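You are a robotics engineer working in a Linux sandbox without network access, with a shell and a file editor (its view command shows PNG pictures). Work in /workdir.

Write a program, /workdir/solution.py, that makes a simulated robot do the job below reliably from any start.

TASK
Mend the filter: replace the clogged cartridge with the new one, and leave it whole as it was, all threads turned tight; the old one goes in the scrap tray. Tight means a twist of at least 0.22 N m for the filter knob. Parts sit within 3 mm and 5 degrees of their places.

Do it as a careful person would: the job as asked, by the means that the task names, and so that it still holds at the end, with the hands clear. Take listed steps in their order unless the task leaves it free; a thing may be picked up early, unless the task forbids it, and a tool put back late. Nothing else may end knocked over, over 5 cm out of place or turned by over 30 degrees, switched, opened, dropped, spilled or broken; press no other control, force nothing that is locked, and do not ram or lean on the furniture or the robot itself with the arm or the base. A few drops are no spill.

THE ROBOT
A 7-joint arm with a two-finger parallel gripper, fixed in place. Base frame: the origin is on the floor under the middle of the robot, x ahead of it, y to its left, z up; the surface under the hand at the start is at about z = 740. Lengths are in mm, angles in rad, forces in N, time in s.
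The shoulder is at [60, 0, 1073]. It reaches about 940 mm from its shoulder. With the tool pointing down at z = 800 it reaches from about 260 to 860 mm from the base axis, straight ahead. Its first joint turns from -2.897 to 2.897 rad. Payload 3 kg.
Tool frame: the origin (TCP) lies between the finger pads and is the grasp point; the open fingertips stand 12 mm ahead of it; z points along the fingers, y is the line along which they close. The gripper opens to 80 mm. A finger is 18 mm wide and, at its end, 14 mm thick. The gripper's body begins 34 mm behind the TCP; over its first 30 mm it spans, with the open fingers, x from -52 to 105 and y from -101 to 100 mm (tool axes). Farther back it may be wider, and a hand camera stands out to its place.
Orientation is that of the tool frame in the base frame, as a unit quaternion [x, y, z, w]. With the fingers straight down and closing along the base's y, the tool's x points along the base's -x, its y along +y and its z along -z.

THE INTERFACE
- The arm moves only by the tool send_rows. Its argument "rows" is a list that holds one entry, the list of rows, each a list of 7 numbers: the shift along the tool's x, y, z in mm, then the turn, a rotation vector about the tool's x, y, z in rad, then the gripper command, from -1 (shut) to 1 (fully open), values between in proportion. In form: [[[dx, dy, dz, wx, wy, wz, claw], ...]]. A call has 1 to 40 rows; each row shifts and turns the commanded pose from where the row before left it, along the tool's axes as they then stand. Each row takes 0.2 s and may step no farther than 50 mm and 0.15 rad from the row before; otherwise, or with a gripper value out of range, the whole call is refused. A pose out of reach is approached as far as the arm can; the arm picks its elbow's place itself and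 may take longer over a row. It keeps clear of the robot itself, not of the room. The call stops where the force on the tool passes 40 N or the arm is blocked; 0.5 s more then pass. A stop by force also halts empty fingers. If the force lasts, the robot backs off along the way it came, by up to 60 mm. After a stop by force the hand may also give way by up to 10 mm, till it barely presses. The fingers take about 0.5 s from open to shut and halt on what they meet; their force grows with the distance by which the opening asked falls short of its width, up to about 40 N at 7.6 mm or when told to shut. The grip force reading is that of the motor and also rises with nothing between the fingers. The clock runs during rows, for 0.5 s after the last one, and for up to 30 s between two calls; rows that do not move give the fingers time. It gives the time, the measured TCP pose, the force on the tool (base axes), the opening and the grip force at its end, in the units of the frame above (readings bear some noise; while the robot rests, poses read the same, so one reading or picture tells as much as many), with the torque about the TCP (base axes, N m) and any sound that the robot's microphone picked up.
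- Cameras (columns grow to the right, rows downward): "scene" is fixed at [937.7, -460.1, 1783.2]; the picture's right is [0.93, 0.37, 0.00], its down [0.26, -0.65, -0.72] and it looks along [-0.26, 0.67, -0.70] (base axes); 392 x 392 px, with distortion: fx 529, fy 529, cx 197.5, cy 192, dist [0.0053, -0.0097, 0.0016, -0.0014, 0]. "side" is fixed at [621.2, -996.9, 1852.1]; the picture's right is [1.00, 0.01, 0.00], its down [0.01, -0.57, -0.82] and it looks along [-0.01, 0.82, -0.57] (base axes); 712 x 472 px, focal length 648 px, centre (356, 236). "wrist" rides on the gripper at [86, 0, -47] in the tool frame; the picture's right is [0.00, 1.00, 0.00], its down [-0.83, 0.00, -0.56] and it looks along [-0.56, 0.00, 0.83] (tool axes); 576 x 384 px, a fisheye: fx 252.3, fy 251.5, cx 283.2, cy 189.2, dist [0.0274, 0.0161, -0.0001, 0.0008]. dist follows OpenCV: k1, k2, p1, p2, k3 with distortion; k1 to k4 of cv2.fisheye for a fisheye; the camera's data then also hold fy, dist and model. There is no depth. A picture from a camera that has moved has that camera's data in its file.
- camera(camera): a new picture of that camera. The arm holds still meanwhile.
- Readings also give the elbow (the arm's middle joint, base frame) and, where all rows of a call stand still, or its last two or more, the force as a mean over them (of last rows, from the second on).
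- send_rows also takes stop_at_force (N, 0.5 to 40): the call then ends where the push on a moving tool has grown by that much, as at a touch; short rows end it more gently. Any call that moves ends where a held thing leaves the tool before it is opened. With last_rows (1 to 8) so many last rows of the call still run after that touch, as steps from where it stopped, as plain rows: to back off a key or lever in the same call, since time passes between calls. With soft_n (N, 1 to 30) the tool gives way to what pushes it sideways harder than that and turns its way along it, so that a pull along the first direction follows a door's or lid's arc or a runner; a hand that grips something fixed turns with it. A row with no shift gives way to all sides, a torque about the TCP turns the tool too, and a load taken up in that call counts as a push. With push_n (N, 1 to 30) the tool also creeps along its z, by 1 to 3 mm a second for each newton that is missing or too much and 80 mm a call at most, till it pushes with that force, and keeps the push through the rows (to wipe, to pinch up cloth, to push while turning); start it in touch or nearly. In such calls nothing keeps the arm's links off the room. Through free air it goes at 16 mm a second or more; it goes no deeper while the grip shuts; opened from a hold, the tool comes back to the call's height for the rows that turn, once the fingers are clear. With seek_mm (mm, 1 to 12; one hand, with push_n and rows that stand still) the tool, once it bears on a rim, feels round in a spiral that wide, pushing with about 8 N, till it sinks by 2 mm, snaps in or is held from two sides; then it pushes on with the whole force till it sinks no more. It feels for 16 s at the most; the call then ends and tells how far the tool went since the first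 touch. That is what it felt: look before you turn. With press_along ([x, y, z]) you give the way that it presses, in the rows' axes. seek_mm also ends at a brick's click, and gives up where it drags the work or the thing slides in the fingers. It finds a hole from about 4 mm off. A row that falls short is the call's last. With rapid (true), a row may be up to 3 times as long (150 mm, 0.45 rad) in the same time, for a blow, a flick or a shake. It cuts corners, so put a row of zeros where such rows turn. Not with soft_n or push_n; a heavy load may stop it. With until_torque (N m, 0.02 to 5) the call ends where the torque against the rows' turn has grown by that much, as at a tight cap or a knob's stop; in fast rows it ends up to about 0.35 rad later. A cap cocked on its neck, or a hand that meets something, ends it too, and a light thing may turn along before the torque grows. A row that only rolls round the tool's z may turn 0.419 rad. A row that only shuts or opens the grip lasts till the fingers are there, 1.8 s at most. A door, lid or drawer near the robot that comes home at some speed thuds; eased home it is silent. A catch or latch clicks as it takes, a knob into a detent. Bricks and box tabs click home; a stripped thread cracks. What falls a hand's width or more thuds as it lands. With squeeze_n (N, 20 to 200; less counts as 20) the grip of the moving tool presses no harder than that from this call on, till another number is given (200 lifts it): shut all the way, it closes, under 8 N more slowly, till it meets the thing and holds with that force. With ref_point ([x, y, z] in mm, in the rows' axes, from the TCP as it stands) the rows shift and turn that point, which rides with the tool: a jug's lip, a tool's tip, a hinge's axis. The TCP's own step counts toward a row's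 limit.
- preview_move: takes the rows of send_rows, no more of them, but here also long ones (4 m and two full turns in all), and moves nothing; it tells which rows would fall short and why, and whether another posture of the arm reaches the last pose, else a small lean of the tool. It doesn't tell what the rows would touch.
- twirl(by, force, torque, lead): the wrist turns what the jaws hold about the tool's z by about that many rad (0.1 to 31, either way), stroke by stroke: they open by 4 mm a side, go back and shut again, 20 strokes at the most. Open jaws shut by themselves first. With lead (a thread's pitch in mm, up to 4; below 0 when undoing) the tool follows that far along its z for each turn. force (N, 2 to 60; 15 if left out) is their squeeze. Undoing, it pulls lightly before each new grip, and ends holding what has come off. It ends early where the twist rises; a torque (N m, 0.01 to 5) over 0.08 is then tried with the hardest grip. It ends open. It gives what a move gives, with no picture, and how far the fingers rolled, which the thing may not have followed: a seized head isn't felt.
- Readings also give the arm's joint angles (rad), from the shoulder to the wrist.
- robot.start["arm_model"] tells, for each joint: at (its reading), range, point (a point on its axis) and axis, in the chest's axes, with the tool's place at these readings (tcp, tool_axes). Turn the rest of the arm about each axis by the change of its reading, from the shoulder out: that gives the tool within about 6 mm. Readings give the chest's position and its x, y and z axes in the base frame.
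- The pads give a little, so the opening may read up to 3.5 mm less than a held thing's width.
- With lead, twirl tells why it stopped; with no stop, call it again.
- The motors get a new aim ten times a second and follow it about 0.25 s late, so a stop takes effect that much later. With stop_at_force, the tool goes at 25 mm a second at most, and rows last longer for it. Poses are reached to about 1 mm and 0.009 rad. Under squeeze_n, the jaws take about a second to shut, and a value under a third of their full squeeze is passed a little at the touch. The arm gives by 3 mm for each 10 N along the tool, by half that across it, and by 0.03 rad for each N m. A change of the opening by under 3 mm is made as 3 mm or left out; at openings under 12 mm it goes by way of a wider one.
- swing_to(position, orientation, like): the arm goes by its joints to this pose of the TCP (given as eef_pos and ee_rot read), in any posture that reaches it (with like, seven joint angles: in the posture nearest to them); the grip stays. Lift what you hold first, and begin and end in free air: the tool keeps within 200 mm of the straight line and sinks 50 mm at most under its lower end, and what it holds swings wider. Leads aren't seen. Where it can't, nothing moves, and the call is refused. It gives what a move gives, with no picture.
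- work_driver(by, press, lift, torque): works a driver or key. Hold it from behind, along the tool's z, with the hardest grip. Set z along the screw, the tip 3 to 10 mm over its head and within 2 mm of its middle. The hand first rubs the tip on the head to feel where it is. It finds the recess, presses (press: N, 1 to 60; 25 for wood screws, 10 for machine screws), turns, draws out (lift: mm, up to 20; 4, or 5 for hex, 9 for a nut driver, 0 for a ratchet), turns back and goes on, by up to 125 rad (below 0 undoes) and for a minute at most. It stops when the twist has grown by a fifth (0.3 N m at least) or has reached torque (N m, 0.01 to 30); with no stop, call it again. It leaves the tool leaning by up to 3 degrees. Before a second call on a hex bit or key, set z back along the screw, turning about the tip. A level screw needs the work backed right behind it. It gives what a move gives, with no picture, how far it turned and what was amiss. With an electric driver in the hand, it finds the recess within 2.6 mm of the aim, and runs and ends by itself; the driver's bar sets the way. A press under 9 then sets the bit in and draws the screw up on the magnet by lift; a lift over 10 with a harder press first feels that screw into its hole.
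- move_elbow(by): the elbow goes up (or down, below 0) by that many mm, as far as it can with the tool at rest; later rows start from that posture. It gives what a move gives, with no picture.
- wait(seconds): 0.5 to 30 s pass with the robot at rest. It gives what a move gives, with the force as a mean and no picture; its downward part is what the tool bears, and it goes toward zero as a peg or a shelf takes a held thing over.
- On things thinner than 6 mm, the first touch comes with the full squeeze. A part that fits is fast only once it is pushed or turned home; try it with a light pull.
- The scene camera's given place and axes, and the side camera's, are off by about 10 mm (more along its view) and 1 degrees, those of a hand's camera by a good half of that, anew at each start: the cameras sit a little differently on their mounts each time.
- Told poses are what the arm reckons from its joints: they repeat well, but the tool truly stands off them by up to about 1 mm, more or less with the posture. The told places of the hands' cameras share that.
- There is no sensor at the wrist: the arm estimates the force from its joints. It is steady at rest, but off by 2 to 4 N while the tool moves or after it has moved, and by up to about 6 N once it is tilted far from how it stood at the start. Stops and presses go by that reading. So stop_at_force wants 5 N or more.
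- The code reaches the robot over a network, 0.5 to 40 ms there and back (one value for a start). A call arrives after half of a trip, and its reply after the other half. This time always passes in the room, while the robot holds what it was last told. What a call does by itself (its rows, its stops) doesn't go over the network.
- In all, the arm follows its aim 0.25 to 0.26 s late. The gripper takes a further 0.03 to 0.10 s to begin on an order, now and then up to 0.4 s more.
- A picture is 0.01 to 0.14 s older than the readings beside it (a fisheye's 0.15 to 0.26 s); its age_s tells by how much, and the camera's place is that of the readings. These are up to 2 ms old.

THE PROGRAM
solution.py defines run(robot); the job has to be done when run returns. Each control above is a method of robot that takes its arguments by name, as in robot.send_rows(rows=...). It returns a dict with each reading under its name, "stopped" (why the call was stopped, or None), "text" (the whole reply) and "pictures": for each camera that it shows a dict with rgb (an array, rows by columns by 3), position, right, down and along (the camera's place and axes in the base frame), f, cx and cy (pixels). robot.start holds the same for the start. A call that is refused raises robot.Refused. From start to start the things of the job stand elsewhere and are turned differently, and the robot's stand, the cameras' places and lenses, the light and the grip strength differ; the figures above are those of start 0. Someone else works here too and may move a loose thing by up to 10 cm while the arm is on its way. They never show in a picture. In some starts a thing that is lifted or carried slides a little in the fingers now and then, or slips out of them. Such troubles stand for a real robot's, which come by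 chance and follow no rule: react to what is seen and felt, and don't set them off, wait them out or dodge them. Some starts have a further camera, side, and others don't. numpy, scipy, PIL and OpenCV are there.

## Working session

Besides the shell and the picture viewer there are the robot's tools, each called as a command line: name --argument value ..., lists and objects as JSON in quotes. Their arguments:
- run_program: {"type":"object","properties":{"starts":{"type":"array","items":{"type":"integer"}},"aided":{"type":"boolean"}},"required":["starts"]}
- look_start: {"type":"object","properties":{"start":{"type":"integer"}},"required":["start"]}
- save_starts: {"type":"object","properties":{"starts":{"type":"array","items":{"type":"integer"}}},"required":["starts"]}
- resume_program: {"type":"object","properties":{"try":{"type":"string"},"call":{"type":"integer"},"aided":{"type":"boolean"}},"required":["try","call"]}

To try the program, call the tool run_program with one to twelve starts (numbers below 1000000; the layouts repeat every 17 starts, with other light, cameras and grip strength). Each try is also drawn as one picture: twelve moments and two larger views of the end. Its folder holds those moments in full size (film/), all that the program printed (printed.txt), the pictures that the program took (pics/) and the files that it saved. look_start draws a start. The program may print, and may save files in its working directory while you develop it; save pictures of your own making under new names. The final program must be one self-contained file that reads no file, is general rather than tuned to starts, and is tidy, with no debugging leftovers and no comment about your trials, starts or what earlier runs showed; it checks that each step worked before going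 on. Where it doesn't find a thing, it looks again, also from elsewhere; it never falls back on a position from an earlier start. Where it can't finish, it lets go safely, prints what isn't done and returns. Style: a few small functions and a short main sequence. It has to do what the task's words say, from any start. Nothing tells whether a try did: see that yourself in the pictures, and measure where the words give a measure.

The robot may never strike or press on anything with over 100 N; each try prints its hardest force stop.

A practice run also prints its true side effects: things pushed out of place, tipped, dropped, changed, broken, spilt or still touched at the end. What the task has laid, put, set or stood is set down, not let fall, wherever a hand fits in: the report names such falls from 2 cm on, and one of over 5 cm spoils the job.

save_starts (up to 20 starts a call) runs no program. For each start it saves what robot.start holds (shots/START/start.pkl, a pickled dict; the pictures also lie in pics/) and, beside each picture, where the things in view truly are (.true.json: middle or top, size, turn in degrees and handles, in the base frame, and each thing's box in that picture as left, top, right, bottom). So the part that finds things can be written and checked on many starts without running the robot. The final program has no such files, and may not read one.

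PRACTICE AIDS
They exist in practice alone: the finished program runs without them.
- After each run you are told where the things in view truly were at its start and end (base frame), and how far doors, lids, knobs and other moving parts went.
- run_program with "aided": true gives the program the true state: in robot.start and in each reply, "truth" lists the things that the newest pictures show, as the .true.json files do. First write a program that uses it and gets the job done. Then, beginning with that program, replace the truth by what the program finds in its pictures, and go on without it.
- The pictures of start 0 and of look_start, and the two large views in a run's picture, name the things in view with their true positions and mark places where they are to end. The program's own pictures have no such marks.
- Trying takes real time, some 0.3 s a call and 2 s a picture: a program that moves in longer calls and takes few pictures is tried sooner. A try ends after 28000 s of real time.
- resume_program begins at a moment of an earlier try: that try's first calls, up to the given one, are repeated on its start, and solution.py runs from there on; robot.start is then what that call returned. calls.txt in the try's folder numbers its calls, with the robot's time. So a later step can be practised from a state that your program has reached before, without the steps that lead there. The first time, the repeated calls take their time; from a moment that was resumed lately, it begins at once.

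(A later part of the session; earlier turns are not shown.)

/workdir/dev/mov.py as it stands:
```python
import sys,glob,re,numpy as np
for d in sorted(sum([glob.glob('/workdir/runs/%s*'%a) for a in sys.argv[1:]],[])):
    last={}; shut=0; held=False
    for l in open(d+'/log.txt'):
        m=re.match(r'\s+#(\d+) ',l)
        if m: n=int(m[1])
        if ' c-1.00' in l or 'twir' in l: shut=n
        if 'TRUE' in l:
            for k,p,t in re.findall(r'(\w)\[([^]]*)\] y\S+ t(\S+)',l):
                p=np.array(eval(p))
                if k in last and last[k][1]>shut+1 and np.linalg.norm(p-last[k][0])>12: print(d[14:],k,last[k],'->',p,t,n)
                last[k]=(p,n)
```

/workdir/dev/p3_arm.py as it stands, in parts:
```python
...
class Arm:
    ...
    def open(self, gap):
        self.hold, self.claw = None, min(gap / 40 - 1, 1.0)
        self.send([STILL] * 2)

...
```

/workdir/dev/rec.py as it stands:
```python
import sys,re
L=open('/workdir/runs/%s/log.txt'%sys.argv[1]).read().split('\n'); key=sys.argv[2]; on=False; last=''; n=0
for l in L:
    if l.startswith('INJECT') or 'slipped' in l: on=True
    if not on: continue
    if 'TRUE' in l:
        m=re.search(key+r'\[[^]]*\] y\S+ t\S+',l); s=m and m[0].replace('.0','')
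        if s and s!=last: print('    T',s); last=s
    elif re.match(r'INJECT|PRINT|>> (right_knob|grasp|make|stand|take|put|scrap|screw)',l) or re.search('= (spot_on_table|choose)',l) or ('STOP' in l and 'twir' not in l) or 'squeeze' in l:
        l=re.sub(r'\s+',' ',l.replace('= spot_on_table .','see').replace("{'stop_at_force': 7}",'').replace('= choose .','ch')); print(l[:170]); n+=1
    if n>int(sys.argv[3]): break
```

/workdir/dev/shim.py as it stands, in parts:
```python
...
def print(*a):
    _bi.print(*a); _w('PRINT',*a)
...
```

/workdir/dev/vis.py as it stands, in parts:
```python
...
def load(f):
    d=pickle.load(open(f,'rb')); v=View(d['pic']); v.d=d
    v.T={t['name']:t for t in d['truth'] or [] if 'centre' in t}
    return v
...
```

```bash
cd /workdir/dev; python mov.py 021; python rec.py 021_start2 K 200 | grep -E "^    T|INJECT|>> (right|take|put_on|screw)|limit|PRINT" | head -22 | cut -c1-200; echo; grep -E "out of reach, app|choose . housing|come to rest" ../runs/021_start12/log.txt | sed 's/F \[.*gap//' | cut -c1-250 | head -24; python - <<'EOF'
import pickle,glob
last=None
for f in sorted(glob.glob('/workdir/runs/021_start13/c[0-9]*.pkl')):
    d=pickle.load(open(f,'rb'))
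    for t in d['truth'] or []:
        if t['name']=='syrup caddy leaflet' and 'centre' in t and t['centre']!=last: last=t['centre']; print(f[-8:],last,d['p'])
EOF
```

```text
INJECT drop knob 1 at [ 540.2 -413.7 884.9] bottom 128.89791890908123
PRINT Trying to take the knob off: the knob slipped out of the fingers
>> take_off . knob
    T K[579, -368, 754] y-62 t41
>> right_knob . knob
>> take_off . housing
    T K[579, -367, 754] y-61 t41
INJECT drop housing 1 at [ 555.7 -510.6 890.8] bottom 50.328880265567705
PRINT Trying to take the housing off: the housing slipped out of the fingers
>> take_off . housing
>> put_on . new cartridge
>> put_on_rod .
>> put_on . housing
>> put_on_rod .
>> screw_on . knob
>> put_on . knob
>> put_on_rod .
    T K[605, -431, 915] y-56 t41
    T K[606, -430, 897] y-56 t41
    T K[608, -425, 889] y-49 t58
>> screw_down .
    T K[777, -453, 754] y-131 t39

   = choose . housing . -> (Pose([526.2 406.7 864. ] yaw-az 0 tilt 0),Hold(housing [-0. -0. -8.] tilt 0 turn 0)) 
   = choose . housing . -> (Pose([506.8 235.2 840.6] yaw-az 10 tilt -0)) 
   = choose . housing . -> (Pose([618.1 291.9 769. ] yaw-az -46 tilt -30),Hold(housing [-6.9 -0.  -4. ] tilt 60 turn 0)) 
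   = choose . housing . -> (Pose([506.6 235.1 840. ] yaw-az 0 tilt 60)) 
  #77 send 35r [ 156.1  -47.  -100.6] c-1.00  t320.0 [510.1, 237.0, 858.3]  57.4  out of reach, approached as far as the arm can: row 32 (row 32: joint 5 at its end (1 is at the shoulder); short by 3.0 mm and 0.035 rad)
  #78 send 4r [ 3.2 -0.2 -2.7] c-1.00  t320.7 [510.2, 237.0, 858.3]  57.4  out of reach, approached as far as the arm can: row 1 (row 1: joint 5 at its end (1 is at the shoulder); short by 4.0 mm and 0.035 rad)
  #79 send 4r [ 3.3 -0.1 -2.7] c-1.00  t321.4 [510.1, 237.0, 858.3]  57.4  out of reach, approached as far as the arm can: row 1 (row 1: joint 5 at its end (1 is at the shoulder); short by 4.0 mm and 0.035 rad)
  #81 send 4r [ 2.1 -0.1 -3.4] c-1.00  t322.4 [510.2, 237.0, 858.3]  57.4  out of reach, approached as far as the arm can: row 1 (row 1: joint 5 at its end (1 is at the shoulder); short by 4.0 mm and 0.035 rad)
  #82 send 4r [ 2.2 -0.1 -3.4] c-1.00  t323.1 [510.2, 237.0, 858.3]  57.4  out of reach, approached as far as the arm can: row 1 (row 1: joint 5 at its end (1 is at the shoulder); short by 4.0 mm and 0.035 rad)
  #83 send 4r [ 2.2 -0.1 -3.4] c-1.00  t323.8 [510.2, 237.0, 858.3]  57.4  out of reach, approached as far as the arm can: row 1 (row 1: joint 5 at its end (1 is at the shoulder); short by 4.0 mm and 0.035 rad)
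PRINT Trying to take the housing off: the housing did not come to rest where it should
   = choose . housing . -> (Pose([506.6 227.1 840. ] yaw-az -10 tilt 60)) 
  #85 send 7r [ 0.6 -7.9 -8.8] c-1.00  t327.9 [509.9, 232.9, 856.0]  57.4  out of reach, approached as far as the arm can: row 3 (row 3: the arm would meet the robot's body; short by 3.0 mm and 0.052 rad)
  #86 send 5r [ 3.2 -4.2 -4.1] c-1.00  t328.8 [508.7, 232.8, 855.4]  57.4  out of reach, approached as far as the arm can: row 2 (row 2: the arm would meet the robot's body; short by 3.0 mm and 0.052 rad)
  #87 send 5r [ 2.  -4.6 -3.5] c-1.00  t329.7 [509.1, 231.9, 856.1]  57.4  out of reach, approached as far as the arm can: row 2 (row 2: the arm would meet the robot's body; short by 3.0 mm and 0.052 rad)
   = choose . housing . -> (Pose([506.6 231.1 840. ] yaw-az 10 tilt 60)) 
  #88 send 9r [ 2.1  0.4 -1.7] c-1.00  t330.7 [509.1, 232.1, 855.9]  57.4  out of reach, approached as far as the arm can: row 2 (row 2: joint 5 at its end (1 is at the shoulder); short by 0.0 mm and 0.052 rad)
  #89 send 7r [ 2.   0.2 -1.9] c-1.00  t331.4 [509.1, 232.0, 855.9]  57.4  out of reach, approached as far as the arm can: row 1 (row 1: joint 5 at its end (1 is at the shoulder); short by 1.0 mm and 0.07 rad)
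  #90 send 7r [ 2.   0.3 -1.8] c-1.00  t332.1 [509.1, 232.0, 855.9]  57.4  out of reach, approached as far as the arm can: row 1 (row 1: joint 5 at its end (1 is at the shoulder); short by 1.0 mm and 0.07 rad)
   = choose . housing . -> (Pose([494.6 231.1 840. ] yaw-az -10 tilt 60)) 
  #91 send 6r [  7.6   4.3 -11.6] c-1.00  t333.1 [509.1, 232.0, 855.9]  57.4  out of reach, approached as far as the arm can: row 2 (row 2: the arm would meet the robot's body; short by 7.0 mm and 0.035 rad)
  #92 send 5r [  7.6   4.3 -11.6] c-1.00  t333.8 [509.1, 232.0, 855.9]  57.4  out of reach, approached as far as the arm can: row 1 (row 1: the arm would meet the robot's body; short by 7.0 mm and 0.035 rad)
  #93 send 5r [  7.6   4.3 -11.6] c-1.00  t334.5 [509.1, 232.0, 855.9]  57.4  out of reach, approached as far as the arm can: row 1 (row 1: the arm would meet the robot's body; short by 7.0 mm and 0.035 rad)
   = choose . housing . -> (Pose([510.6 227.1 840. ] yaw-az -30 tilt 60)) 
c008.pkl [758.0, 651.0, 873.0] [ 734.2  260.  1000.5]
c178.pkl [758.0, 652.0, 873.0] [ 735.8  271.2 1007.7]
c193.pkl [762.0, 661.0, 873.0] [511.7 532.6 854.5]
```

```bash
cd /workdir/dev; sed -n '/#178 /,/#197 /p' ../runs/021_start13/log.txt | grep -v "spot_tray" | cut -c1-200 | head -40; echo; sed -n '/>> right_knob/,/>> take_off/p' ../runs/021_start2/log.txt | cut -c1-200;  sed -n '/>> screw_on/,/not to be seen/p' ../runs/021_start2/log.txt | grep -vE "spot_tray|camera|TRUE" | sed -n '8,34p' | cut -c1-220
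```

```text
  #178 camera wrist
     TRUE N[739.0, 265.0, 813.0] y161.0 t0 H[753.0, 491.0, 770.0] y72.0 t92 K[596.0, 165.0, 751.0] y-135.0 t0 O[504.0, 343.0, 793.0] y-39.0 t0 T[500.0, 340.0, 752.0] y-38.0 t0
   = spot_on_rod . housing . -> None 
   = spot_lying . LYING_HOUSING [..] -> (0.825970107690408,[704.14 512.06 769.  ],[-0.92  0.38  0.  ]) 
   = spot_on_table . housing . -> ([704.14 512.06 769.  ],[-0.92  0.38  0.  ]) 
>> look_down_on . housing
  #179 send 9r [-12.9 166.8  -0.1] c-0.45  t560.3 [670.3, 425.7, 1006.7] F [-0.2, -1.0, -1.0] Tz 0.09 gap 22.1  
  #180 send 16r [-0.3  0.1 76.7] c-0.45 {'stop_at_force': 7} t564.0 [669.9, 425.6, 930.7] F [-0.5, -2.5, -1.6] Tz -0.12 gap 22.1  
  #181 send 4r [-0.7 -0.4  0.7] c-0.45  t565.3 [670.7, 426.2, 929.3] F [0.1, -1.3, -0.3] Tz -0.1 gap 22.1  
  #182 camera wrist
     TRUE N[739.0, 265.0, 813.0] y161.0 t0 H[753.0, 491.0, 770.0] y72.0 t92 K[596.0, 165.0, 751.0] y-135.0 t0 O[504.0, 343.0, 793.0] y-39.0 t0 T[500.0, 340.0, 752.0] y-38.0 t0
   = spot_lying . LYING_HOUSING [..] -> (0.8427359724633132,[704.37 513.08 769.  ],[-0.92  0.39  0.  ]) 
   = spot_on_table . housing . -> ([704.37 513.08 769.  ],[-0.92  0.39  0.  ]) 
   = choose . housing . -> (Pose([711.7 509.9 769. ] yaw-az 143 tilt -50),Hold(housing [-5.1 -0.  -6.1] tilt 40 turn 0)) 
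  #183 send 2r [0. 0. 0.] c1.00  t567.7 [670.8, 425.9, 930.1] F [-0.9, -0.3, 1.2] Tz -0.12 gap 79.8  
  #184 send 6r [  0.2  -0.1 -77.9] c1.00  t569.4 [670.5, 425.9, 1007.8] F [-0.5, -1.1, -0.1] Tz -0.01 gap 79.8  
  #185 send 30r [-56.2 -44.   16.4] c1.00  t575.9 [711.5, 509.9, 1008.1] F [-5.1, -0.5, -0.3] Tz -0.23 gap 79.8  
  #186 send 36r [-137.     0.2  115.4] c1.00 {'stop_at_force': 7} t583.6 [711.6, 510.0, 828.9] F [-2.7, -1.3, -2.2] Tz -0.07 gap 79.8  
  #187 send 4r [0.2 0.1 0. ] c1.00  t584.9 [712.1, 509.4, 829.0] F [-3.6, -0.8, -1.2] Tz -0.16 gap 79.8  
  #188 send 4r [-19.4  -0.6  15.8] c1.00  t586.2 [711.6, 510.0, 804.4] F [-3.8, 1.1, -0.8] Tz -0.26 gap 79.8  
  #189 send 12r [-27.    0.1  22.9] c1.00 {'stop_at_force': 7} t589.1 [712.3, 511.4, 771.1] F [-3.7, -0.9, -1.7] Tz -0.17 gap 79.8  the forearm leant on something, up to 11 N
>> grasp . housing Hold(housing [-5.1 -0.  -6.1] tilt 40 turn 0)
  #190 send 2r [0. 0. 0.] c-1.00 {'squeeze_n': 30} t590.4 [712.0, 511.5, 771.3] F [-4.0, 4.0, 2.9] Tz -0.4 gap 58.0  the forearm leant on something, up to 14 N
>> park .
   = free_spot . housing -> [511.39 532.87 740.  ] 
   = choose . housing . -> (Pose([511.4 532.9 840. ] yaw-az 0 tilt 40)) 
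   = low_way . Pose([511.4 532.9 840. ] yaw-az 0 tilt 40) -> 155 155 159 159 159 157 150 102 99 97 97 101 104 107 109 112 114 116 117 118 119 119 119 119 119 118 118 116 
  #191 send 40r [ -0.4  36.9 -79.8] c-1.00  t599.0 [615.0, 521.1, 844.9] F [-0.2, -2.6, -1.2] Tz 0.07 gap 57.1  
  #192 send 31r [ -2.6  98.6 -17.4] c-1.00  t605.7 [511.7, 532.6, 854.5] F [-2.0, -0.8, -1.6] Tz -0.25 gap 57.1  
  #193 camera wrist
     TRUE N[739.0, 265.0, 813.0] y161.0 t0 H[509.0, 549.0, 802.0] y-112.0 t21 K[596.0, 165.0, 751.0] y-135.0 t0 O[501.0, 331.0, 793.0] y-41.0 t0 T[500.0, 340.0, 752.0] y-38.0 t0
   = check_hold . . -> None offset [-3.62 -0.    5.78] tilt 38.0
>> stand . [511.39 532.87 740.  ]
  #194 send 4r [ 1.2  0.4 -8.6] c-1.00  t607.3 [506.8, 527.7, 860.5] F [-1.5, -0.6, -1.1] Tz -0.18 gap 57.1  
  #195 send 9r [15.  -0.1 20.2] c-1.00 {'stop_at_force': 7} t608.9 [507.3, 528.5, 853.5] F [-1.4, -0.6, -0.3] Tz -0.06 gap 57.0 STOP stopped in row 5: touch 
  #196 send 7r [11.5 -0.3 14.1] c-1.00 {'stop_at_force': 7} t610.0 [506.9, 528.2, 853.5] F [-2.1, -0.6, -2.1] Tz -0.15 gap 57.0 STOP stopped in row 3: touch 
  #197 send 2r [0. 0. 0.] c1.00  t611.1 [506.8, 528.2, 853.5] F [-1.7, -0.8, -2.1] Tz -0.08 gap 80.0  

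>> right_knob . knob
   = choose . knob . -> (Pose([ 578.8 -363.5  756. ] yaw-az -30 tilt 15),Hold(knob [-1.6  0.  -5.8] tilt 15 turn 0)) 
  #53 send 2r [0. 0. 0.] c-1.00 {'squeeze_n': 30} t267.3 [610.5, -387.0, 930.0] F [0.8, -0.5, -0.4] Tz 0.04 gap 0.0  
  #54 send 6r [  0.4   0.1 -78. ] c-1.00  t269.0 [610.4, -386.9, 1007.3] F [0.1, 0.1, 1.4] Tz 0.04 gap 0.0  
  #55 send 9r [40.7 -6.5 -4.7] c-1.00  t271.3 [577.9, -360.3, 1008.0] F [2.4, -0.7, -0.6] Tz 0.02 gap 0.0  
  #56 send 38r [ 48.4  -0.4 182.8] c-1.00 {'stop_at_force': 7} t279.4 [577.2, -361.2, 819.2] F [1.7, 1.0, 1.7] Tz -0.05 gap 0.0  
  #57 send 4r [0.4 0.5 0.2] c-1.00  t280.7 [577.6, -360.5, 819.1] F [1.6, 0.1, 0.8] Tz -0.05 gap 0.0  
  #58 send 21r [10.4 -0.2 38.8] c-1.00 {'stop_at_force': 7} t285.4 [577.7, -361.3, 781.9] F [0.1, -0.7, 3.7] Tz -0.06 gap 0.0  
  #59 send 11r [ -57.2   -0.7 -218.7] c-1.00  t288.1 [577.3, -359.8, 1005.9] F [2.6, 0.0, 0.7] Tz -0.12 gap 0.0  
>> take_off . housing
  #151 send 40r [ 50.4  -0.1 189.3] c0.48 {'stop_at_force': 7} t503.4 [578.8, -365.1, 812.9] F [2.4, -0.8, 0.8] Tz -0.01 gap 58.7  stops so far: 1, the hardest at 40 N
  #152 send 4r [-0.2 -0.1  1. ] c0.48  t504.7 [578.6, -365.2, 811.9] F [2.5, -0.9, 0.3] Tz -0.07 gap 58.7  stops so far: 1, the hardest at 40 N
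   = spot_on_table . knob . -> None 
  #154 send 10r [ -51.4   -0.2 -189.2] c0.48  t507.5 [578.9, -364.6, 1008.1] F [0.6, -0.4, -0.7] Tz -0.1 gap 58.7  stops so far: 1, the hardest at 40 N
  #155 send 9r [-0.7 -0.6  0.2] c0.48  t509.8 [578.7, -365.9, 1007.8] F [2.3, -0.3, -0.9] Tz 0.03 gap 58.7  stops so far: 1, the hardest at 40 N
   = spot_on_table . knob . -> ([ 579.57 -365.09  762.  ],[0. 0. 1.]) 
   = choose . knob . -> (Pose([ 579.6 -365.1  756. ] yaw-az -30 tilt 15),Hold(knob [-1.6  0.  -5.8] tilt 15 turn 0)) 
  #157 send 9r [-0.   1.2 -0.2] c0.48  t512.6 [580.0, -364.7, 1007.4] F [0.0, -0.8, 0.5] Tz 0.12 gap 58.7  stops so far: 1, the hardest at 40 N
  #158 send 40r [ 50.3  -0.7 188.8] c0.48 {'stop_at_force': 7} t521.1 [579.3, -362.4, 812.0] F [2.3, -1.1, 1.2] Tz 0.08 gap 58.7  stops so far: 1, the hardest at 40 N
  #159 send 4r [-2.5 -0.9  0.7] c0.48  t522.4 [578.7, -365.6, 812.2] F [1.8, -0.1, 0.8] Tz 0.0 gap 58.7  stops so far: 1, the hardest at 40 N
   = spot_on_table . knob . -> ([ 582.96 -371.29  762.  ],[0. 0. 1.]) 
  #161 send 4r [-1.3  1.4 22.3] c0.48  t523.9 [583.3, -371.0, 791.0] F [1.3, -0.7, -0.7] Tz 0.01 gap 58.7  stops so far: 1, the hardest at 40 N
  #162 send 12r [ 8.9 -0.5 33.8] c0.48 {'stop_at_force': 7} t526.8 [584.0, -372.2, 756.9] F [0.7, 0.3, 0.9] Tz 0.13 gap 58.7  stops so far: 1, the hardest at 40 N
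>> grasp . knob
  #163 send 2r [0. 0. 0.] c-1.00 {'squeeze_n': 30} t528.5 [583.4, -371.6, 756.1] F [0.4, -0.4, 1.3] Tz 0.11 gap 37.1  stops so far: 1, the hardest at 40 N
>> put_on_rod .
   = choose . knob . -> (Pose([ 608.9 -435.5  894.1] yaw-az -20 tilt 15)) 
   = low_way . Pose([ 608.9 -435.5  894.1] yaw-az -20 tilt 15) -> 163 163 177 177 177 177 
  #164 send 26r [-107.6   -8.  -137.9] c-1.00  t534.2 [608.9, -435.4, 916.7] F [-0.4, 1.5, 0.0] Tz 0.02 gap 37.1  stops so far: 1, the hardest at 40 N
   = check_hold . . -> None offset [-1.08 -0.   -5.82] tilt 15.0
   = find_filter . . -> None [ 609.3  -435.14  872.  ]
  #166 send 4r [-0.5  0.5 -0.3] c-1.00  t535.7 [608.8, -435.3, 917.7] F [1.4, 0.2, 0.2] Tz -0.01 gap 37.1  stops so far: 1, the hardest at 40 N
  #167 send 4r [-0.4  0.5  0.7] c-1.00  t537.0 [609.4, -436.0, 916.6] F [1.2, 0.4, -1.3] Tz 0.04 gap 37.1  stops so far: 1, the hardest at 40 N
  #168 send 4r [ 0.2  0.4 -0.6] c-1.00  t538.3 [609.7, -435.6, 917.9] F [0.7, -1.2, -0.8] Tz 0.02 gap 37.1  stops so far: 1, the hardest at 40 N
  #169 send 10r [ 7.7 -0.1 28.8] c-1.00 {'stop_at_force': 7} t540.5 [609.9, -434.5, 899.5] F [0.8, 0.2, 0.6] Tz -0.09 gap 37.1 STOP stopped in row 8: touch stops so far: 1, the hardest at 40 N
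  #170 send 4r [ 2.3 -0.9 11.2] c-1.00 {'stop_at_force': 7} t541.6 [609.8, -434.5, 899.5] F [1.0, -0.3, 0.1] Tz -0.06 gap 37.1 STOP stopped in row 3: touch stops so far: 1, the hardest at 40 N
   = check_hold . . -> None offset [-1.08 -0.   -5.82] tilt 15.0
```

```bash
cd /workdir/dev && ls && cat build.sh && cat p1_head.py
```

```text
KU.pkl
KV.pkl
M.pkl
MM.pkl
arm2.py
bak
base.py
build.sh
cal.py
e1.py
e2.py
e3.py
e4.py
e5.py
e6.py
e7.py
ed.py
final.py
final_013.py
geo.py
geo2.py
geo3.py
ls.py
m_scene.png
m_sidea.png
m_sideb.png
m_wrista.png
m_wristb.png
mont.py
mov.py
p1_head.py
p2_vision.py
p3_arm.py
p4_job.py
rec.py
shim.py
show.py
sum.py
t0.py
t1.py
t10.py
t11.py
t12.py
t13.py
t14.py
t15.py
t16.py
t17.py
t18.py
t19.py
t2.py
t20.py
t21.py
t3.py
t4.py
t5.py
t6.py
t7.py
t8.py
t9.py
top.py
v.png
vis.py
x_drop.py
x_env.py
x_knob.py
zoom.py
#!/bin/bash
cd /workdir/dev
cat p1_head.py p2_vision.py p3_arm.py p4_job.py > final.py
if [ "$1" = final ]; then cp final.py ../solution.py; else cat final.py shim.py $2 > ../solution.py; fi
python -c "compile(open('/workdir/solution.py').read(),'s','exec')"; wc -l final.py
"""Replace the clogged cartridge of the water filter.

The knob is unscrewed and parked, the housing is parked, the old cartridge goes in the scrap
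tray, the new one goes on the rod, and housing and knob go back on. Every part is found afresh
with the wrist camera, which is first calibrated on the filter's lid. Lengths are in mm.
"""
from dataclasses import dataclass, field
from itertools import product

import cv2
import numpy as np
from scipy import ndimage
from scipy.optimize import least_squares
from scipy.spatial.transform import Rotation

UP = np.array([0.0, 0.0, 1.0])
SHOULDER = np.array([60.0, 0.0, 1073.0])
TABLE = 740.0
SEAT = TABLE + 24          # floor of the filter base, under housing and cartridge
RING_TOP = TABLE + 33      # blue ring around that floor
LID_TOP = TABLE + 132      # top of the seated housing
ROD_TOP = TABLE + 146
TRAY_FLOOR = TABLE + 4
TRAY_RIM = TABLE + 25
TRAVEL = TABLE + 268       # hand height at which a held part clears everything on the table
PITCH = 1.0                # of the knob's thread
THREAD = 6.0               # how far the knob screws down
KNOB_TOP = LID_TOP + 22    # when it is screwed down
TIGHT = 0.38               # N m, a safe margin over the 0.22 asked for
SQUEEZE = 30               # N, for carrying
TOUCH = 7                  # N
PLAY = 22                  # by which the fingers open wider than a part
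CLEAR = 15                 # by which a carried part passes over things
CLUTTER = 100              # height allowed for unknown things on the table
ATTEMPTS = 10
TURNS = np.radians(np.arange(-100, 196, 10))    # of the hand, that the wrist's range allows
TILTS = np.radians(np.arange(-50, 51, 5))
SKEWS = np.radians([0, -12, 12, -24, 24, -36, 36])    # of the hand against a lying part
STILL = (0, 0, 0, 0, 0, 0)
EDGE_BIAS = 0.45           # px by which blur moves the outline of a dark part inward


class Trouble(Exception):
    """A step went wrong in a way that another attempt may mend."""


# ---------------------------------------------------------------- geometry

def heading(angle):
    return np.array([np.cos(angle), np.sin(angle), 0.0])


def azimuth(point):
    return np.arctan2(point[1] - SHOULDER[1], point[0] - SHOULDER[0])


def at(point, z):
    return np.array([point[0], point[1], z], float)


def apart(a, b):
    return np.hypot(a[..., 0] - b[..., 0], a[..., 1] - b[..., 1])


def turned(vector, angle):
    return Rotation.from_rotvec(angle * UP).apply(vector)


def arc(radius, z, first=-165, last=165, count=12):
    angle = np.radians(np.linspace(first, last, count))
    return np.stack([radius * np.cos(angle), radius * np.sin(angle), np.full(count, z)], -1)


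def band(radius, *heights):
    return np.concatenate([arc(radius, z, -70, 70, 7) for z in heights])


def flanks(radius, *heights):
    return np.concatenate([arc(radius, z, -90, 90, 2) for z in heights])


def grid(centre, half, step):
    steps = np.arange(-half, half + step / 2, step)
    x, y = np.meshgrid(steps, steps, indexing="ij")
    return centre + np.stack([x, y, 0 * x], -1)


def area(centre, half):
    return grid(centre, half, 2.0 if half < 350 else 4.0).reshape(-1, 3)


def ramp(value, low, high):
    return np.clip((value - low) / (high - low), 0, 1)


def lean_of(yaw, tilt):
    """The rotation vector that swings downward fingertips by tilt toward the heading yaw."""
    return tilt * np.cross(heading(yaw), UP)


def tool_axes(yaw, lean):
    """Fingers down and closing across the heading yaw, then turned by the rotation vector lean."""
    return (Rotation.from_rotvec(lean) * Rotation.from_euler("ZY", [yaw, np.pi])).as_matrix()


def lean_toward(direction):
    """The level rotation vector that turns UP into direction."""
    pivot = np.cross(UP, direction)
    return pivot / (np.linalg.norm(pivot) + 1e-9) * np.arctan2(np.linalg.norm(pivot), direction[2])


def lean_axes(pose):
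    """Axes of a part whose pose is (x, y, z of its top's middle, lean about x, lean about y)."""
    return Rotation.from_rotvec([pose[3], pose[4], 0.0]).as_matrix()


# ---------------------------------------------------------------- the parts

@dataclass
class Shape:
    """A round part as cameras see it, measured from the middle of its top."""
    profile: list              # (radius, z) of the coloured rim whose outline is fitted
    marks: list                # (colour, present, points), with x toward the camera
    colour: str = "blue"
    cover: tuple = None        # (radius, low, high) of a cylinder that hides some of the rim
    ripple: float = 0.0        # how far the rim strays from a circle
    least: float = 0.55        # share of the outline that has to be seen


LID_PROFILE = [(27, 0), (29, -2), (29, -8)]
CAP_PROFILE = [(21.7, 0), (22, -0.3), (22, -7.7)]
CAP_MARKS = [("blue", True, np.r_[arc(14.5, 0), arc(19.5, 0)]),
             ("blue", False, arc(27, -2, 60, 300)),
             ("dark", True, arc(4, 0) + [3, 0, 0])]
KNOBBED_MARKS = [("blue", True, arc(25.5, -0.5, -100, 100)),
                 ("blue", False, np.r_[arc(35, -3, 60, 120, 6), arc(35, -3, 240, 300, 6),
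                                       arc(33, -12, -50, 50, 6)]),
                 ("blue", False, arc(12, 0, 80, 280))]
RING_PROFILE = [(36, 0), (36, -7.5)]

KNOBBED_LID = Shape(LID_PROFILE, KNOBBED_MARKS, cover=(21, 0, 24))
WHOLE_FILTER = Shape(LID_PROFILE, KNOBBED_MARKS + [
    ("dark", True, arc(12, 17)),
    ("blue", True, arc(34, RING_TOP - LID_TOP - 2, -50, 50)),
    ("blue", False, arc(49, SEAT - LID_TOP, -80, 80))])
LID = Shape(LID_PROFILE, [("blue", True, np.r_[arc(16, 0), arc(26, 0)]),
                          ("blue", False, np.r_[arc(34, -2, 60, 300), arc(33, -12, -50, 50, 6)])])
OLD_CAP = Shape(CAP_PROFILE, CAP_MARKS + [("brown", True, arc(21, -35, -45, 45))])
NEW_CAP = Shape(CAP_PROFILE, CAP_MARKS + [("brown", False, arc(21, -35, -45, 45)),
                                          ("blue", False, arc(21, -35, -45, 45))])
BARE_RING = Shape(RING_PROFILE, [("blue", True, arc(33.5, 0, -110, 110)),
                                 ("blue", False, arc(43, -8, -110, 110)),
                                 ("blue", False, arc(18, -9, -35, 35))])
FILLED_RING = Shape(RING_PROFILE, [("blue", True, arc(33.5, 0, -80, 80)),
                                   ("blue", False, arc(43, -8, -90, 90)),
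                                   ("blue", False, arc(22, 14, -45, 45))], cover=(24, 0, 92))
KNOB_PROFILE = [(17.6, -3), (17.6, -14.5)]
KNOB = Shape(KNOB_PROFILE,
             [("black", True, np.r_[arc(8, 0), arc(14, -3)]),
              ("blue", False, arc(12, 0)),
              ("black", False, np.r_[arc(25, -3, 60, 300), arc(26, -16, -60, 60, 6)])],
             colour="black", ripple=1.8, least=0.7)
LYING_MARKS = [("bluish", True, band(22, -3.5)), ("bluish", True, band(22, -94.5)),
               ("blue", False, band(21, -10, -88)), ("bluish", False, flanks(26, -4, -94)),
               ("teal", False, flanks(27, -30, -68))]
LYING_OLD = Shape(CAP_PROFILE, LYING_MARKS + [("brown", True, band(21, -30, -68))])
LYING_NEW = Shape(CAP_PROFILE, LYING_MARKS + [("brown", False, band(21, -30, -68)),
                                              ("bluish", False, band(21, -30, -68))])
LYING_HOUSING = Shape(LID_PROFILE, [
    ("bluish", True, band(29, -3)), ("bluish", False, flanks(33, -2, -6)),
    ("teal", True, flanks(22, -45, -70, -95)), ("teal", False, flanks(32, -45, -70, -95)),
    ("blue", False, band(28, -35))])
LYING_KNOB = Shape(KNOB_PROFILE, [
    ("black", True, flanks(14, -5, -9, -12)), ("black", True, flanks(7, -3, -10, -19)),
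    ("black", False, flanks(15, -18, -20)), ("black", False, flanks(22, -6, -12)),
    ("black", False, flanks(4, 4)), ("black", False, flanks(4, -26))], colour="black")
SPOUT = np.array([(47, 78), (58, 94), (72, 100), (86, 94), (96, 80), (99, 68)], float)  # radius, z


@dataclass(eq=False)
class Part:
    """A part to be handled, with its top and its axis (zero if in doubt) as last seen."""
    name: str
    shape: Shape
    lying: Shape
    width: float
    height: float
    depth: float               # of the grasp point under its top
    home: float                # height of its top when it is set on the filter
    top: np.ndarray = None
    up: np.ndarray = field(default_factory=UP.copy)

    @property
    def upright(self):
        return self.up[2] > 0.9

    @property
    def middle(self):
        return self.top - self.up * self.height / 2

    @property
    def opening(self):
        """Of the fingers, to go round it."""
        return min(self.width + PLAY, 80) if abs(self.up[2]) > 0.9 else 80

    def doubt(self):
        """Stop counting on the part being upright."""
        self.up = 0 * UP if self.upright else self.up


@dataclass
class Pose:
    """A pose of the hand; see tool_axes and lean_of."""
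    pos: np.ndarray
    yaw: float
    tilt: float = 0.0

    @property
    def lean(self):
        return lean_of(self.yaw, self.tilt)

    @property
    def axes(self):
        return tool_axes(self.yaw, self.lean)

    def at(self, z):
        return Pose(at(self.pos, z), self.yaw, self.tilt)


@dataclass
class Hold:
    """A part in the hand."""
    part: Part
    offset: np.ndarray         # of its top, in tool axes
    tilt: float                # of the hand, at which the part is upright
    turn: float = 0.0          # from there to the tilt at which the part is to be set down

    def points(self):
        """Points on the part, in tool axes."""
        radius, height = self.part.width / 2, self.part.height
        points = np.concatenate([arc(r, z) for r in (radius, radius / 2)
                                 for z in (0, -height / 2, -height)])
        return self.offset + points @ Pose(UP, 0.0, self.tilt).axes

    def resting(self, floor, yaw):
        """The pose of the hand in which the part rests on the point floor."""
        pose = Pose(floor, yaw, self.tilt + self.turn)
        points = self.points() @ pose.axes.T
        pose.pos = floor - at(points.mean(0), points[:, 2].min())
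        return pose
```

```bash
cd /workdir/dev && cat p2_vision.py
```

```text
# ---------------------------------------------------------------- seeing

class View:
    """One picture with its camera's geometry and its colour maps."""

    def __init__(self, picture, mount=np.zeros(6)):
        self.focal = np.array([picture["f"], picture.get("fy", picture["f"])])
        self.centre = np.array([picture["cx"], picture["cy"]])
        self.dist = np.array(picture.get("dist", np.zeros(5)), float)
        self.fisheye = picture.get("model") == "fisheye"
        axes = np.array([picture["right"], picture["down"], picture["along"]], float).T
        self.told = np.array(picture["position"], float), Rotation.from_matrix(axes).as_matrix()
        self.remount(mount)
        raw = np.asarray(picture["rgb"], np.float32)
        self.rgb = cv2.GaussianBlur(raw, (0, 0), 0.7)
        red, green, blue = np.moveaxis(self.rgb, -1, 0)
        value = self.rgb.max(-1)
        rows, columns = value.shape
        centre = np.s_[: rows * 2 // 3, columns // 5: -columns // 5]
        bright = np.percentile(value[centre], 60)
        cool, cold = (green - red) / (green + red + 8), (blue - red) / (blue + red + 20)
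        colder, shade = cold - np.median(cold[centre]), value / bright
        self.contrast = {"blue": raw[..., 2] - raw[..., 0],
                         "black": 800 * np.clip(colder, 0, 0.1)
                         - 60 * np.log(np.clip(raw.mean(-1) / bright, 0.12, 0.55))}
        self.colour = {"blue": ramp(cold, 0.04, 0.17),
                       "bluish": ramp(colder, 0.12, 0.22),
                       "dark": ramp(shade, 0.62, 0.42),
                       "black": np.maximum(ramp(shade, 0.42, 0.3),
                                           ramp(colder, 0.025, 0.06) * ramp(shade, 0.95, 0.75)),
                       "brown": ramp(-cool, 0.11, 0.2),
                       "teal": ramp(cool - np.median(cool[centre]), 0.02, 0.045),
                       "red": ramp((red - green) / (red + green + 20), 0.27, 0.35)
                       * ramp(blue / (green + 1), 0.45, 0.6)}
        self.colour["black"][int(self.centre[1] + 0.27 * self.focal[1]):] = 0    # the finger pads

    def remount(self, mount):
        """Correct the told camera pose by a shift and a turn in the camera's own axes."""
        self.pos = self.told[0] + self.told[1] @ mount[:3]
        self.axes = self.told[1] @ Rotation.from_rotvec(mount[3:]).as_matrix()

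    def project(self, points):
        x, y, z = np.moveaxis((points - self.pos) @ self.axes, -1, 0)
        k = self.dist
        if self.fisheye:
            radius = np.hypot(x, y) + 1e-9
            angle = np.arctan2(radius, z)
            q = angle ** 2
            gain = angle * (1 + q * (k[0] + q * (k[1] + q * (k[2] + q * k[3])))) / radius
            u, v = x * gain, y * gain
        else:
            x, y = np.clip(np.array([x, y]) / np.maximum(z, 1e-3), -1.5, 1.5)
            q = x * x + y * y
            gain = 1 + q * (k[0] + q * (k[1] + q * k[4]))
            u = x * gain + 2 * k[2] * x * y + k[3] * (q + 2 * x * x)
            v = y * gain + 2 * k[3] * x * y + k[2] * (q + 2 * y * y)
        return np.stack([u, v], -1) * self.focal + self.centre

    def read(self, image, points, outside=0.0):
        return sample(image, self.project(points), outside)


def sample(image, pixels, outside):
    return ndimage.map_coordinates(image, [pixels[..., 1], pixels[..., 0]], order=1, cval=outside)


def mark_scores(view, shape, tops, up=UP):
    """How well the picture's colours agree with the shape at each of these places."""
    across = np.cross(up, view.pos - tops)
    across /= np.linalg.norm(across, axis=1, keepdims=True) + 1e-9
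    frames = np.stack([np.cross(across, up), across, 0 * across + up], 1)
    scores = np.ones(len(tops))
    for colour, present, points in shape.marks:
        live = scores > 0.1
        share = view.read(view.colour[colour], tops[live, None] + points @ frames[live]).mean(1)
        scores[live] *= share if present else 1 - share
    return scores


def likely(view, shape, tops):
    """Those places near which the picture has the shape's colour at all."""
    if not len(tops):
        return tops
    size = int(2 * shape.profile[-1][0] * view.focal[0] / max(view.pos[2] - tops[0, 2], 40)) + 3
    nearby = cv2.dilate(view.colour[shape.colour], np.ones((size, size), np.uint8))
    return tops[view.read(nearby, tops) > 0.6]


def spot(view, shape, tops, least=0.25):
    """The best few of these places for the top of the upright shape, as (score, place)."""
    tops = likely(view, shape, tops)
    scores = mark_scores(view, shape, tops)
    found = []
    while len(found) < 4 and len(scores) and scores.max() > least:
        best = tops[scores.argmax()]
        found.append((scores.max(), best))
        scores[apart(tops, best) < 25] = 0
    return found


def spot_lying(view, shape, tops):
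    """The score, the top and the axis that best fit the shape lying on its side."""
    tops, angles = likely(view, shape, tops), np.radians(np.arange(0, 360, 10))
    if not len(tops):
        return 0.0, None, None
    scores = np.array([mark_scores(view, shape, tops, heading(angle)) for angle in angles])
    turn, place = np.unravel_index(scores.argmax(), scores.shape)
    tops = grid(tops[place], 5, 1.0).reshape(-1, 3)
    angles = angles[turn] + np.radians(np.arange(-20, 21, 1))
    scores = np.array([mark_scores(view, shape, tops, heading(angle)) for angle in angles])
    weights = (scores / scores.max()) ** 12
    weights /= weights.sum()
    return scores.max(), weights.sum(0) @ tops, heading(weights.sum(1) @ angles)


def spot_dropped_knob(view, cells, allowed):
    """The top and the axis of the knob, whichever way it lies, or None. The axis is zero where
    the dome is up, since a knob that leans on its hub then looks much like an upright one."""
    black = allowed & (view.read(view.colour["black"] - view.colour["red"], cells) > 0.7)
    labels, count = ndimage.label(ndimage.binary_opening(black, iterations=3))
    blobs = [cells[labels == label] for label in range(1, count + 1)]
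    middles = [blob.mean(0) for blob in blobs
               if 90 < len(blob) < 270 and apart(blob, blob.mean(0)).max() < 22]
    if not middles:
        return None
    middle = min(middles, key=lambda middle: apart(middle, view.pos))
    shade, spots = view.rgb.mean(-1) + 4, grid(at(middle, TABLE + 22), 6, 0.5).reshape(-1, 1, 3)
    hubs = np.percentile(view.read(shade, spots + arc(7.5, 0), 1.0), 20, axis=1)
    holes = view.read(shade, spots + arc(1.5, 0), 1.0).mean(1) / hubs
    if holes.min() < 0.45:
        return at(spots[holes.argmin(), 0], TABLE), -UP
    score, top, up = spot_lying(view, LYING_KNOB, area(middle, 16))
    return (top, up) if score > 0.55 else (at(middle, TABLE + 22), 0 * UP)


def outline(profile, eye, count=72):
    """The points of a turned profile that form its outline as seen from eye."""
    angle = np.arange(count) * 2 * np.pi / count
    corners = np.array([(0, profile[0][1]), *profile, (0, profile[-1][1])], float)
    radius, z = corners[:-1, :1], corners[:-1, 1:]
    out, rise = np.diff(corners, axis=0).T[:, :, None]
    across = eye[0] * np.cos(angle) + eye[1] * np.sin(angle)
    facing = out * (eye[2] - z) - rise * (across - radius) > 0
    corner, turn = np.nonzero(facing[:-1] != facing[1:])
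    radius, z = corners[corner + 1].T
    return np.stack([radius * np.cos(angle[turn]), radius * np.sin(angle[turn]), z], -1)


def behind(points, eye, radius, low, high):
    """Which points a cylinder on the z axis hides from eye."""
    hidden = False
    for height in np.linspace(low, high, 12):
        along = np.clip((height - points[..., 2:]) / (eye[2] - points[..., 2:]), 0, 1)
        hidden |= (apart(points + along * (eye - points), UP) < radius) & (along[..., 0] > 0)
    return hidden


def trace(view, shape, pose, reach):
    """Edges within reach px of the shape's outline: its points, the edges, their normals, and
    the number of points that were tried."""
    axes = lean_axes(pose)
    eye = (view.pos - pose[:3]) @ axes
    points = outline(shape.profile, eye)
    if shape.cover:
        points = points[~behind(points, eye, *shape.cover)]
    pixels = view.project(points @ axes.T + pose[:3])
    along = view.project((points + np.cross(UP, points) / 200) @ axes.T + pose[:3]) - pixels
    along /= np.linalg.norm(along, axis=1, keepdims=True) + 1e-9
    middle = view.project(pose[:3] + axes[:, 2] * np.mean(shape.profile, 0)[1])
    normals = along[:, ::-1] * [1, -1]
    normals *= np.sign(((pixels - middle) * normals).sum(1, keepdims=True))
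    offsets = np.arange(-reach - 3, reach + 3.1, 0.25)
    lines = pixels[:, None] + offsets[:, None] * normals[:, None]
    values = np.mean([sample(view.contrast[shape.colour], lines + side * along[:, None], np.nan)
                      for side in (-1.5, 0, 1.5)], 0)
    drop = -4 * ndimage.gaussian_filter1d(np.nan_to_num(values), 4, order=1)[:, 12:-12]
    peak = drop.argmax(1).clip(1, drop.shape[1] - 2)
    before, best, after = (drop[np.arange(len(peak)), peak + k] for k in (-1, 0, 1))
    good = np.isfinite(values).all(1) & (best > 3.5) & (best >= np.maximum(before, after))
    shift = offsets[12 + peak] + (before - after) / np.minimum(before - 2 * best + after, -1e-6) / 8
    edges = pixels + (shift + EDGE_BIAS)[:, None] * normals
    return points[good], edges[good], normals[good], len(points)


def misfit(view, pose, traced):
    points, edges, normals, _ = traced
    return ((view.project(points @ lean_axes(pose).T + pose[:3]) - edges) * normals).sum(1)


def fit(view, shape, pose, slack):
    """Refine a pose on the picture's edges; slack is how far each of its numbers may be off.
    Gives the pose and the share of the outline that then lies on an edge."""
    pose, slack = np.r_[pose, 0, 0][:5], np.array(slack, float)
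    ripple = shape.ripple * view.focal[0] / np.linalg.norm(view.pos - pose[:3])
    moves = np.zeros(5)
    for reach in (7, 4, 2.5):
        traced = trace(view, shape, pose + moves * slack, reach + ripple)
        moves = least_squares(
            lambda m: np.r_[misfit(view, pose + m * slack, traced), 0.5 * m], moves,
            loss="soft_l1" if reach > 5 else "cauchy", f_scale=reach / 5 + 2 * ripple).x
    pose = pose + moves * slack
    return pose, (np.abs(misfit(view, pose, traced)) < 1 + ripple).sum() / max(traced[3], 12)


def measure(view, shape, tops):
    """The exact middle of the upright shape's top among these level places, or None."""
    for _, rough in spot(view, shape, tops, least=0.55):
        pose, share = fit(view, shape, rough, (5, 5, 0 if shape.ripple else 1, 0, 0))
        if share >= shape.least and abs(pose[2] - rough[2]) < 0.06 * (view.pos[2] - rough[2]):
            top = fit(view, shape, at(pose, rough[2]), (5, 5, 0, 0, 0))[0][:3]
            if mark_scores(view, shape, top[None])[0] > 0.4:
                return top
    return None


def calibrate(views, lids):
    """The wrist camera's true mount and the lid's place, from its rough places in the views."""
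    pixels = [view.project(lid) for view, lid in zip(views, lids)]

    def solve(errors, start, scale):
        def total(x):
            for view in views:
                view.remount(x[:6])
            return np.concatenate([*errors(np.r_[x[6:], LID_TOP, 0, 0]), x[:3] / 15, x[3:6] / 0.03])
        x = least_squares(total, start, loss="soft_l1", f_scale=scale, x_scale="jac").x
        total(x)
        return x

    x = solve(lambda pose: [view.project(pose[:3]) - pixel for view, pixel in zip(views, pixels)],
              np.r_[np.zeros(6), np.median(lids, 0)[:2]], 1.0)
    for reach in (7, 4, 3, 2.5):
        traces = [trace(view, KNOBBED_LID, np.r_[x[6:], LID_TOP, 0, 0], reach) for view in views]
        x = solve(lambda pose: [misfit(v, pose, t) for v, t in zip(views, traces)], x, reach / 10)
    pose = np.r_[x[6:], LID_TOP, 0, 0]
    near = sum((np.abs(misfit(v, pose, t)) < 1.3).sum() for v, t in zip(views, traces))
    return x[:6], pose[:3], near / sum(t[3] for t in traces)


def spout_heading(views, axis):
    """The direction from the filter's axis in which all views show the edges of the spout."""
    headings = np.array([heading(angle) for angle in np.radians(np.arange(0, 360, 2))])
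    points = at(axis, TABLE) + headings[:, None] * SPOUT[:, :1] + UP * SPOUT[:, 1:]
    edges = 0
    for view in views:
        slope = ndimage.gaussian_gradient_magnitude(np.log(view.rgb.sum(-1) + 10), 1.0)
        edges += np.log(view.read(cv2.GaussianBlur(slope, (0, 0), 1.0), points, 0.01) + 0.005)
    return headings[edges.mean(1).argmax()]


def spot_tray(view, centre, half):
    """Points all round the rim of the red tray in the square around centre, or None."""
    cells = grid(at(centre, TRAY_RIM - 3), half, 3.0)
    red = (view.read(view.colour["red"], cells) > 0.5).astype(np.uint8)
    red = cv2.morphologyEx(red, cv2.MORPH_OPEN, np.ones((2, 2), np.uint8))
    rim, least = None, np.inf
    for contour in cv2.findContours(red, cv2.RETR_EXTERNAL, cv2.CHAIN_APPROX_SIMPLE)[0]:
        box = cv2.minAreaRect(contour)
        off = np.abs(3.0 * np.sort(box[1]) - [112, 142]).max()
        if off < min(least, 28) and cv2.contourArea(contour) > 0.5 * np.prod(box[1]):
            corners = cells[0, 0] + np.c_[3.0 * cv2.boxPoints(box)[:, ::-1], np.full(4, 3.0)]
            rim = np.linspace(corners, np.roll(corners, 1, 0), 10, endpoint=False).reshape(-1, 3)
            least = off
    return rim


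class TableMap:
    """The table around the filter: how far each cell is from clutter, and the line where the
    boards behind it begin. What the known cylinders (place, radius, top) hide is no clutter."""
    STEP = 4.0

    def __init__(self, view, axis, known=()):
        self.cells = grid(at(axis, TABLE), 440, self.STEP)
        rgb = np.stack([view.read(view.rgb[..., k], self.cells) for k in range(3)], -1)
        rgb = cv2.GaussianBlur(rgb, (0, 0), 0.8)
        total = rgb.sum(-1) + 1
        tint = rgb / total[..., None]
        around = (np.abs(apart(self.cells, axis) - 130) < 50) & (total > 60)
        usual = np.median(tint[around], 0)
        rough = ndimage.gaussian_gradient_magnitude(np.log(total), 0.8) / self.STEP
        bare = (np.abs(tint - usual).sum(-1) < 0.035) & (rough < 0.016) & (total > 60)
        bare = ndimage.binary_opening(ndimage.binary_closing(bare), iterations=2)
        labels, _ = ndimage.label(bare)
        sizes = np.bincount(labels[around], minlength=2)
        sizes[0] = 0
        bare = np.isin(labels, np.nonzero(sizes > 0.1 * sizes.max())[0])
        offsets = self.cells[bare] - at(axis, TABLE)
        normals = [heading(a) for a in azimuth(axis) + np.radians(np.arange(-80, 81))]
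        depths = np.arange(60, 340, self.STEP)
        counts = np.array([np.histogram(offsets @ normal, depths)[0] for normal in normals], float)
        drops = -ndimage.gaussian_filter1d(counts, 1.5, axis=1, order=1, mode="nearest")
        turn, depth = np.unravel_index(drops.argmax(), drops.shape)
        self.behind = normals[turn]
        self.wall = axis @ self.behind + depths[depth]
        for place, radius, top in known:
            foot = at(place, 0)
            bare |= behind(self.cells - foot, view.pos - foot, radius, TABLE, top)
        self.room = ndimage.distance_transform_edt(bare & (self.before(self.cells) > 0)) * self.STEP

    def before(self, points):
        """How far points are in front of the boards' foot."""
        return self.wall - points @ self.behind

    def room_at(self, points):
        return sample(self.room, (points - self.cells[0, 0])[..., 1::-1] / self.STEP, 0.0)
```

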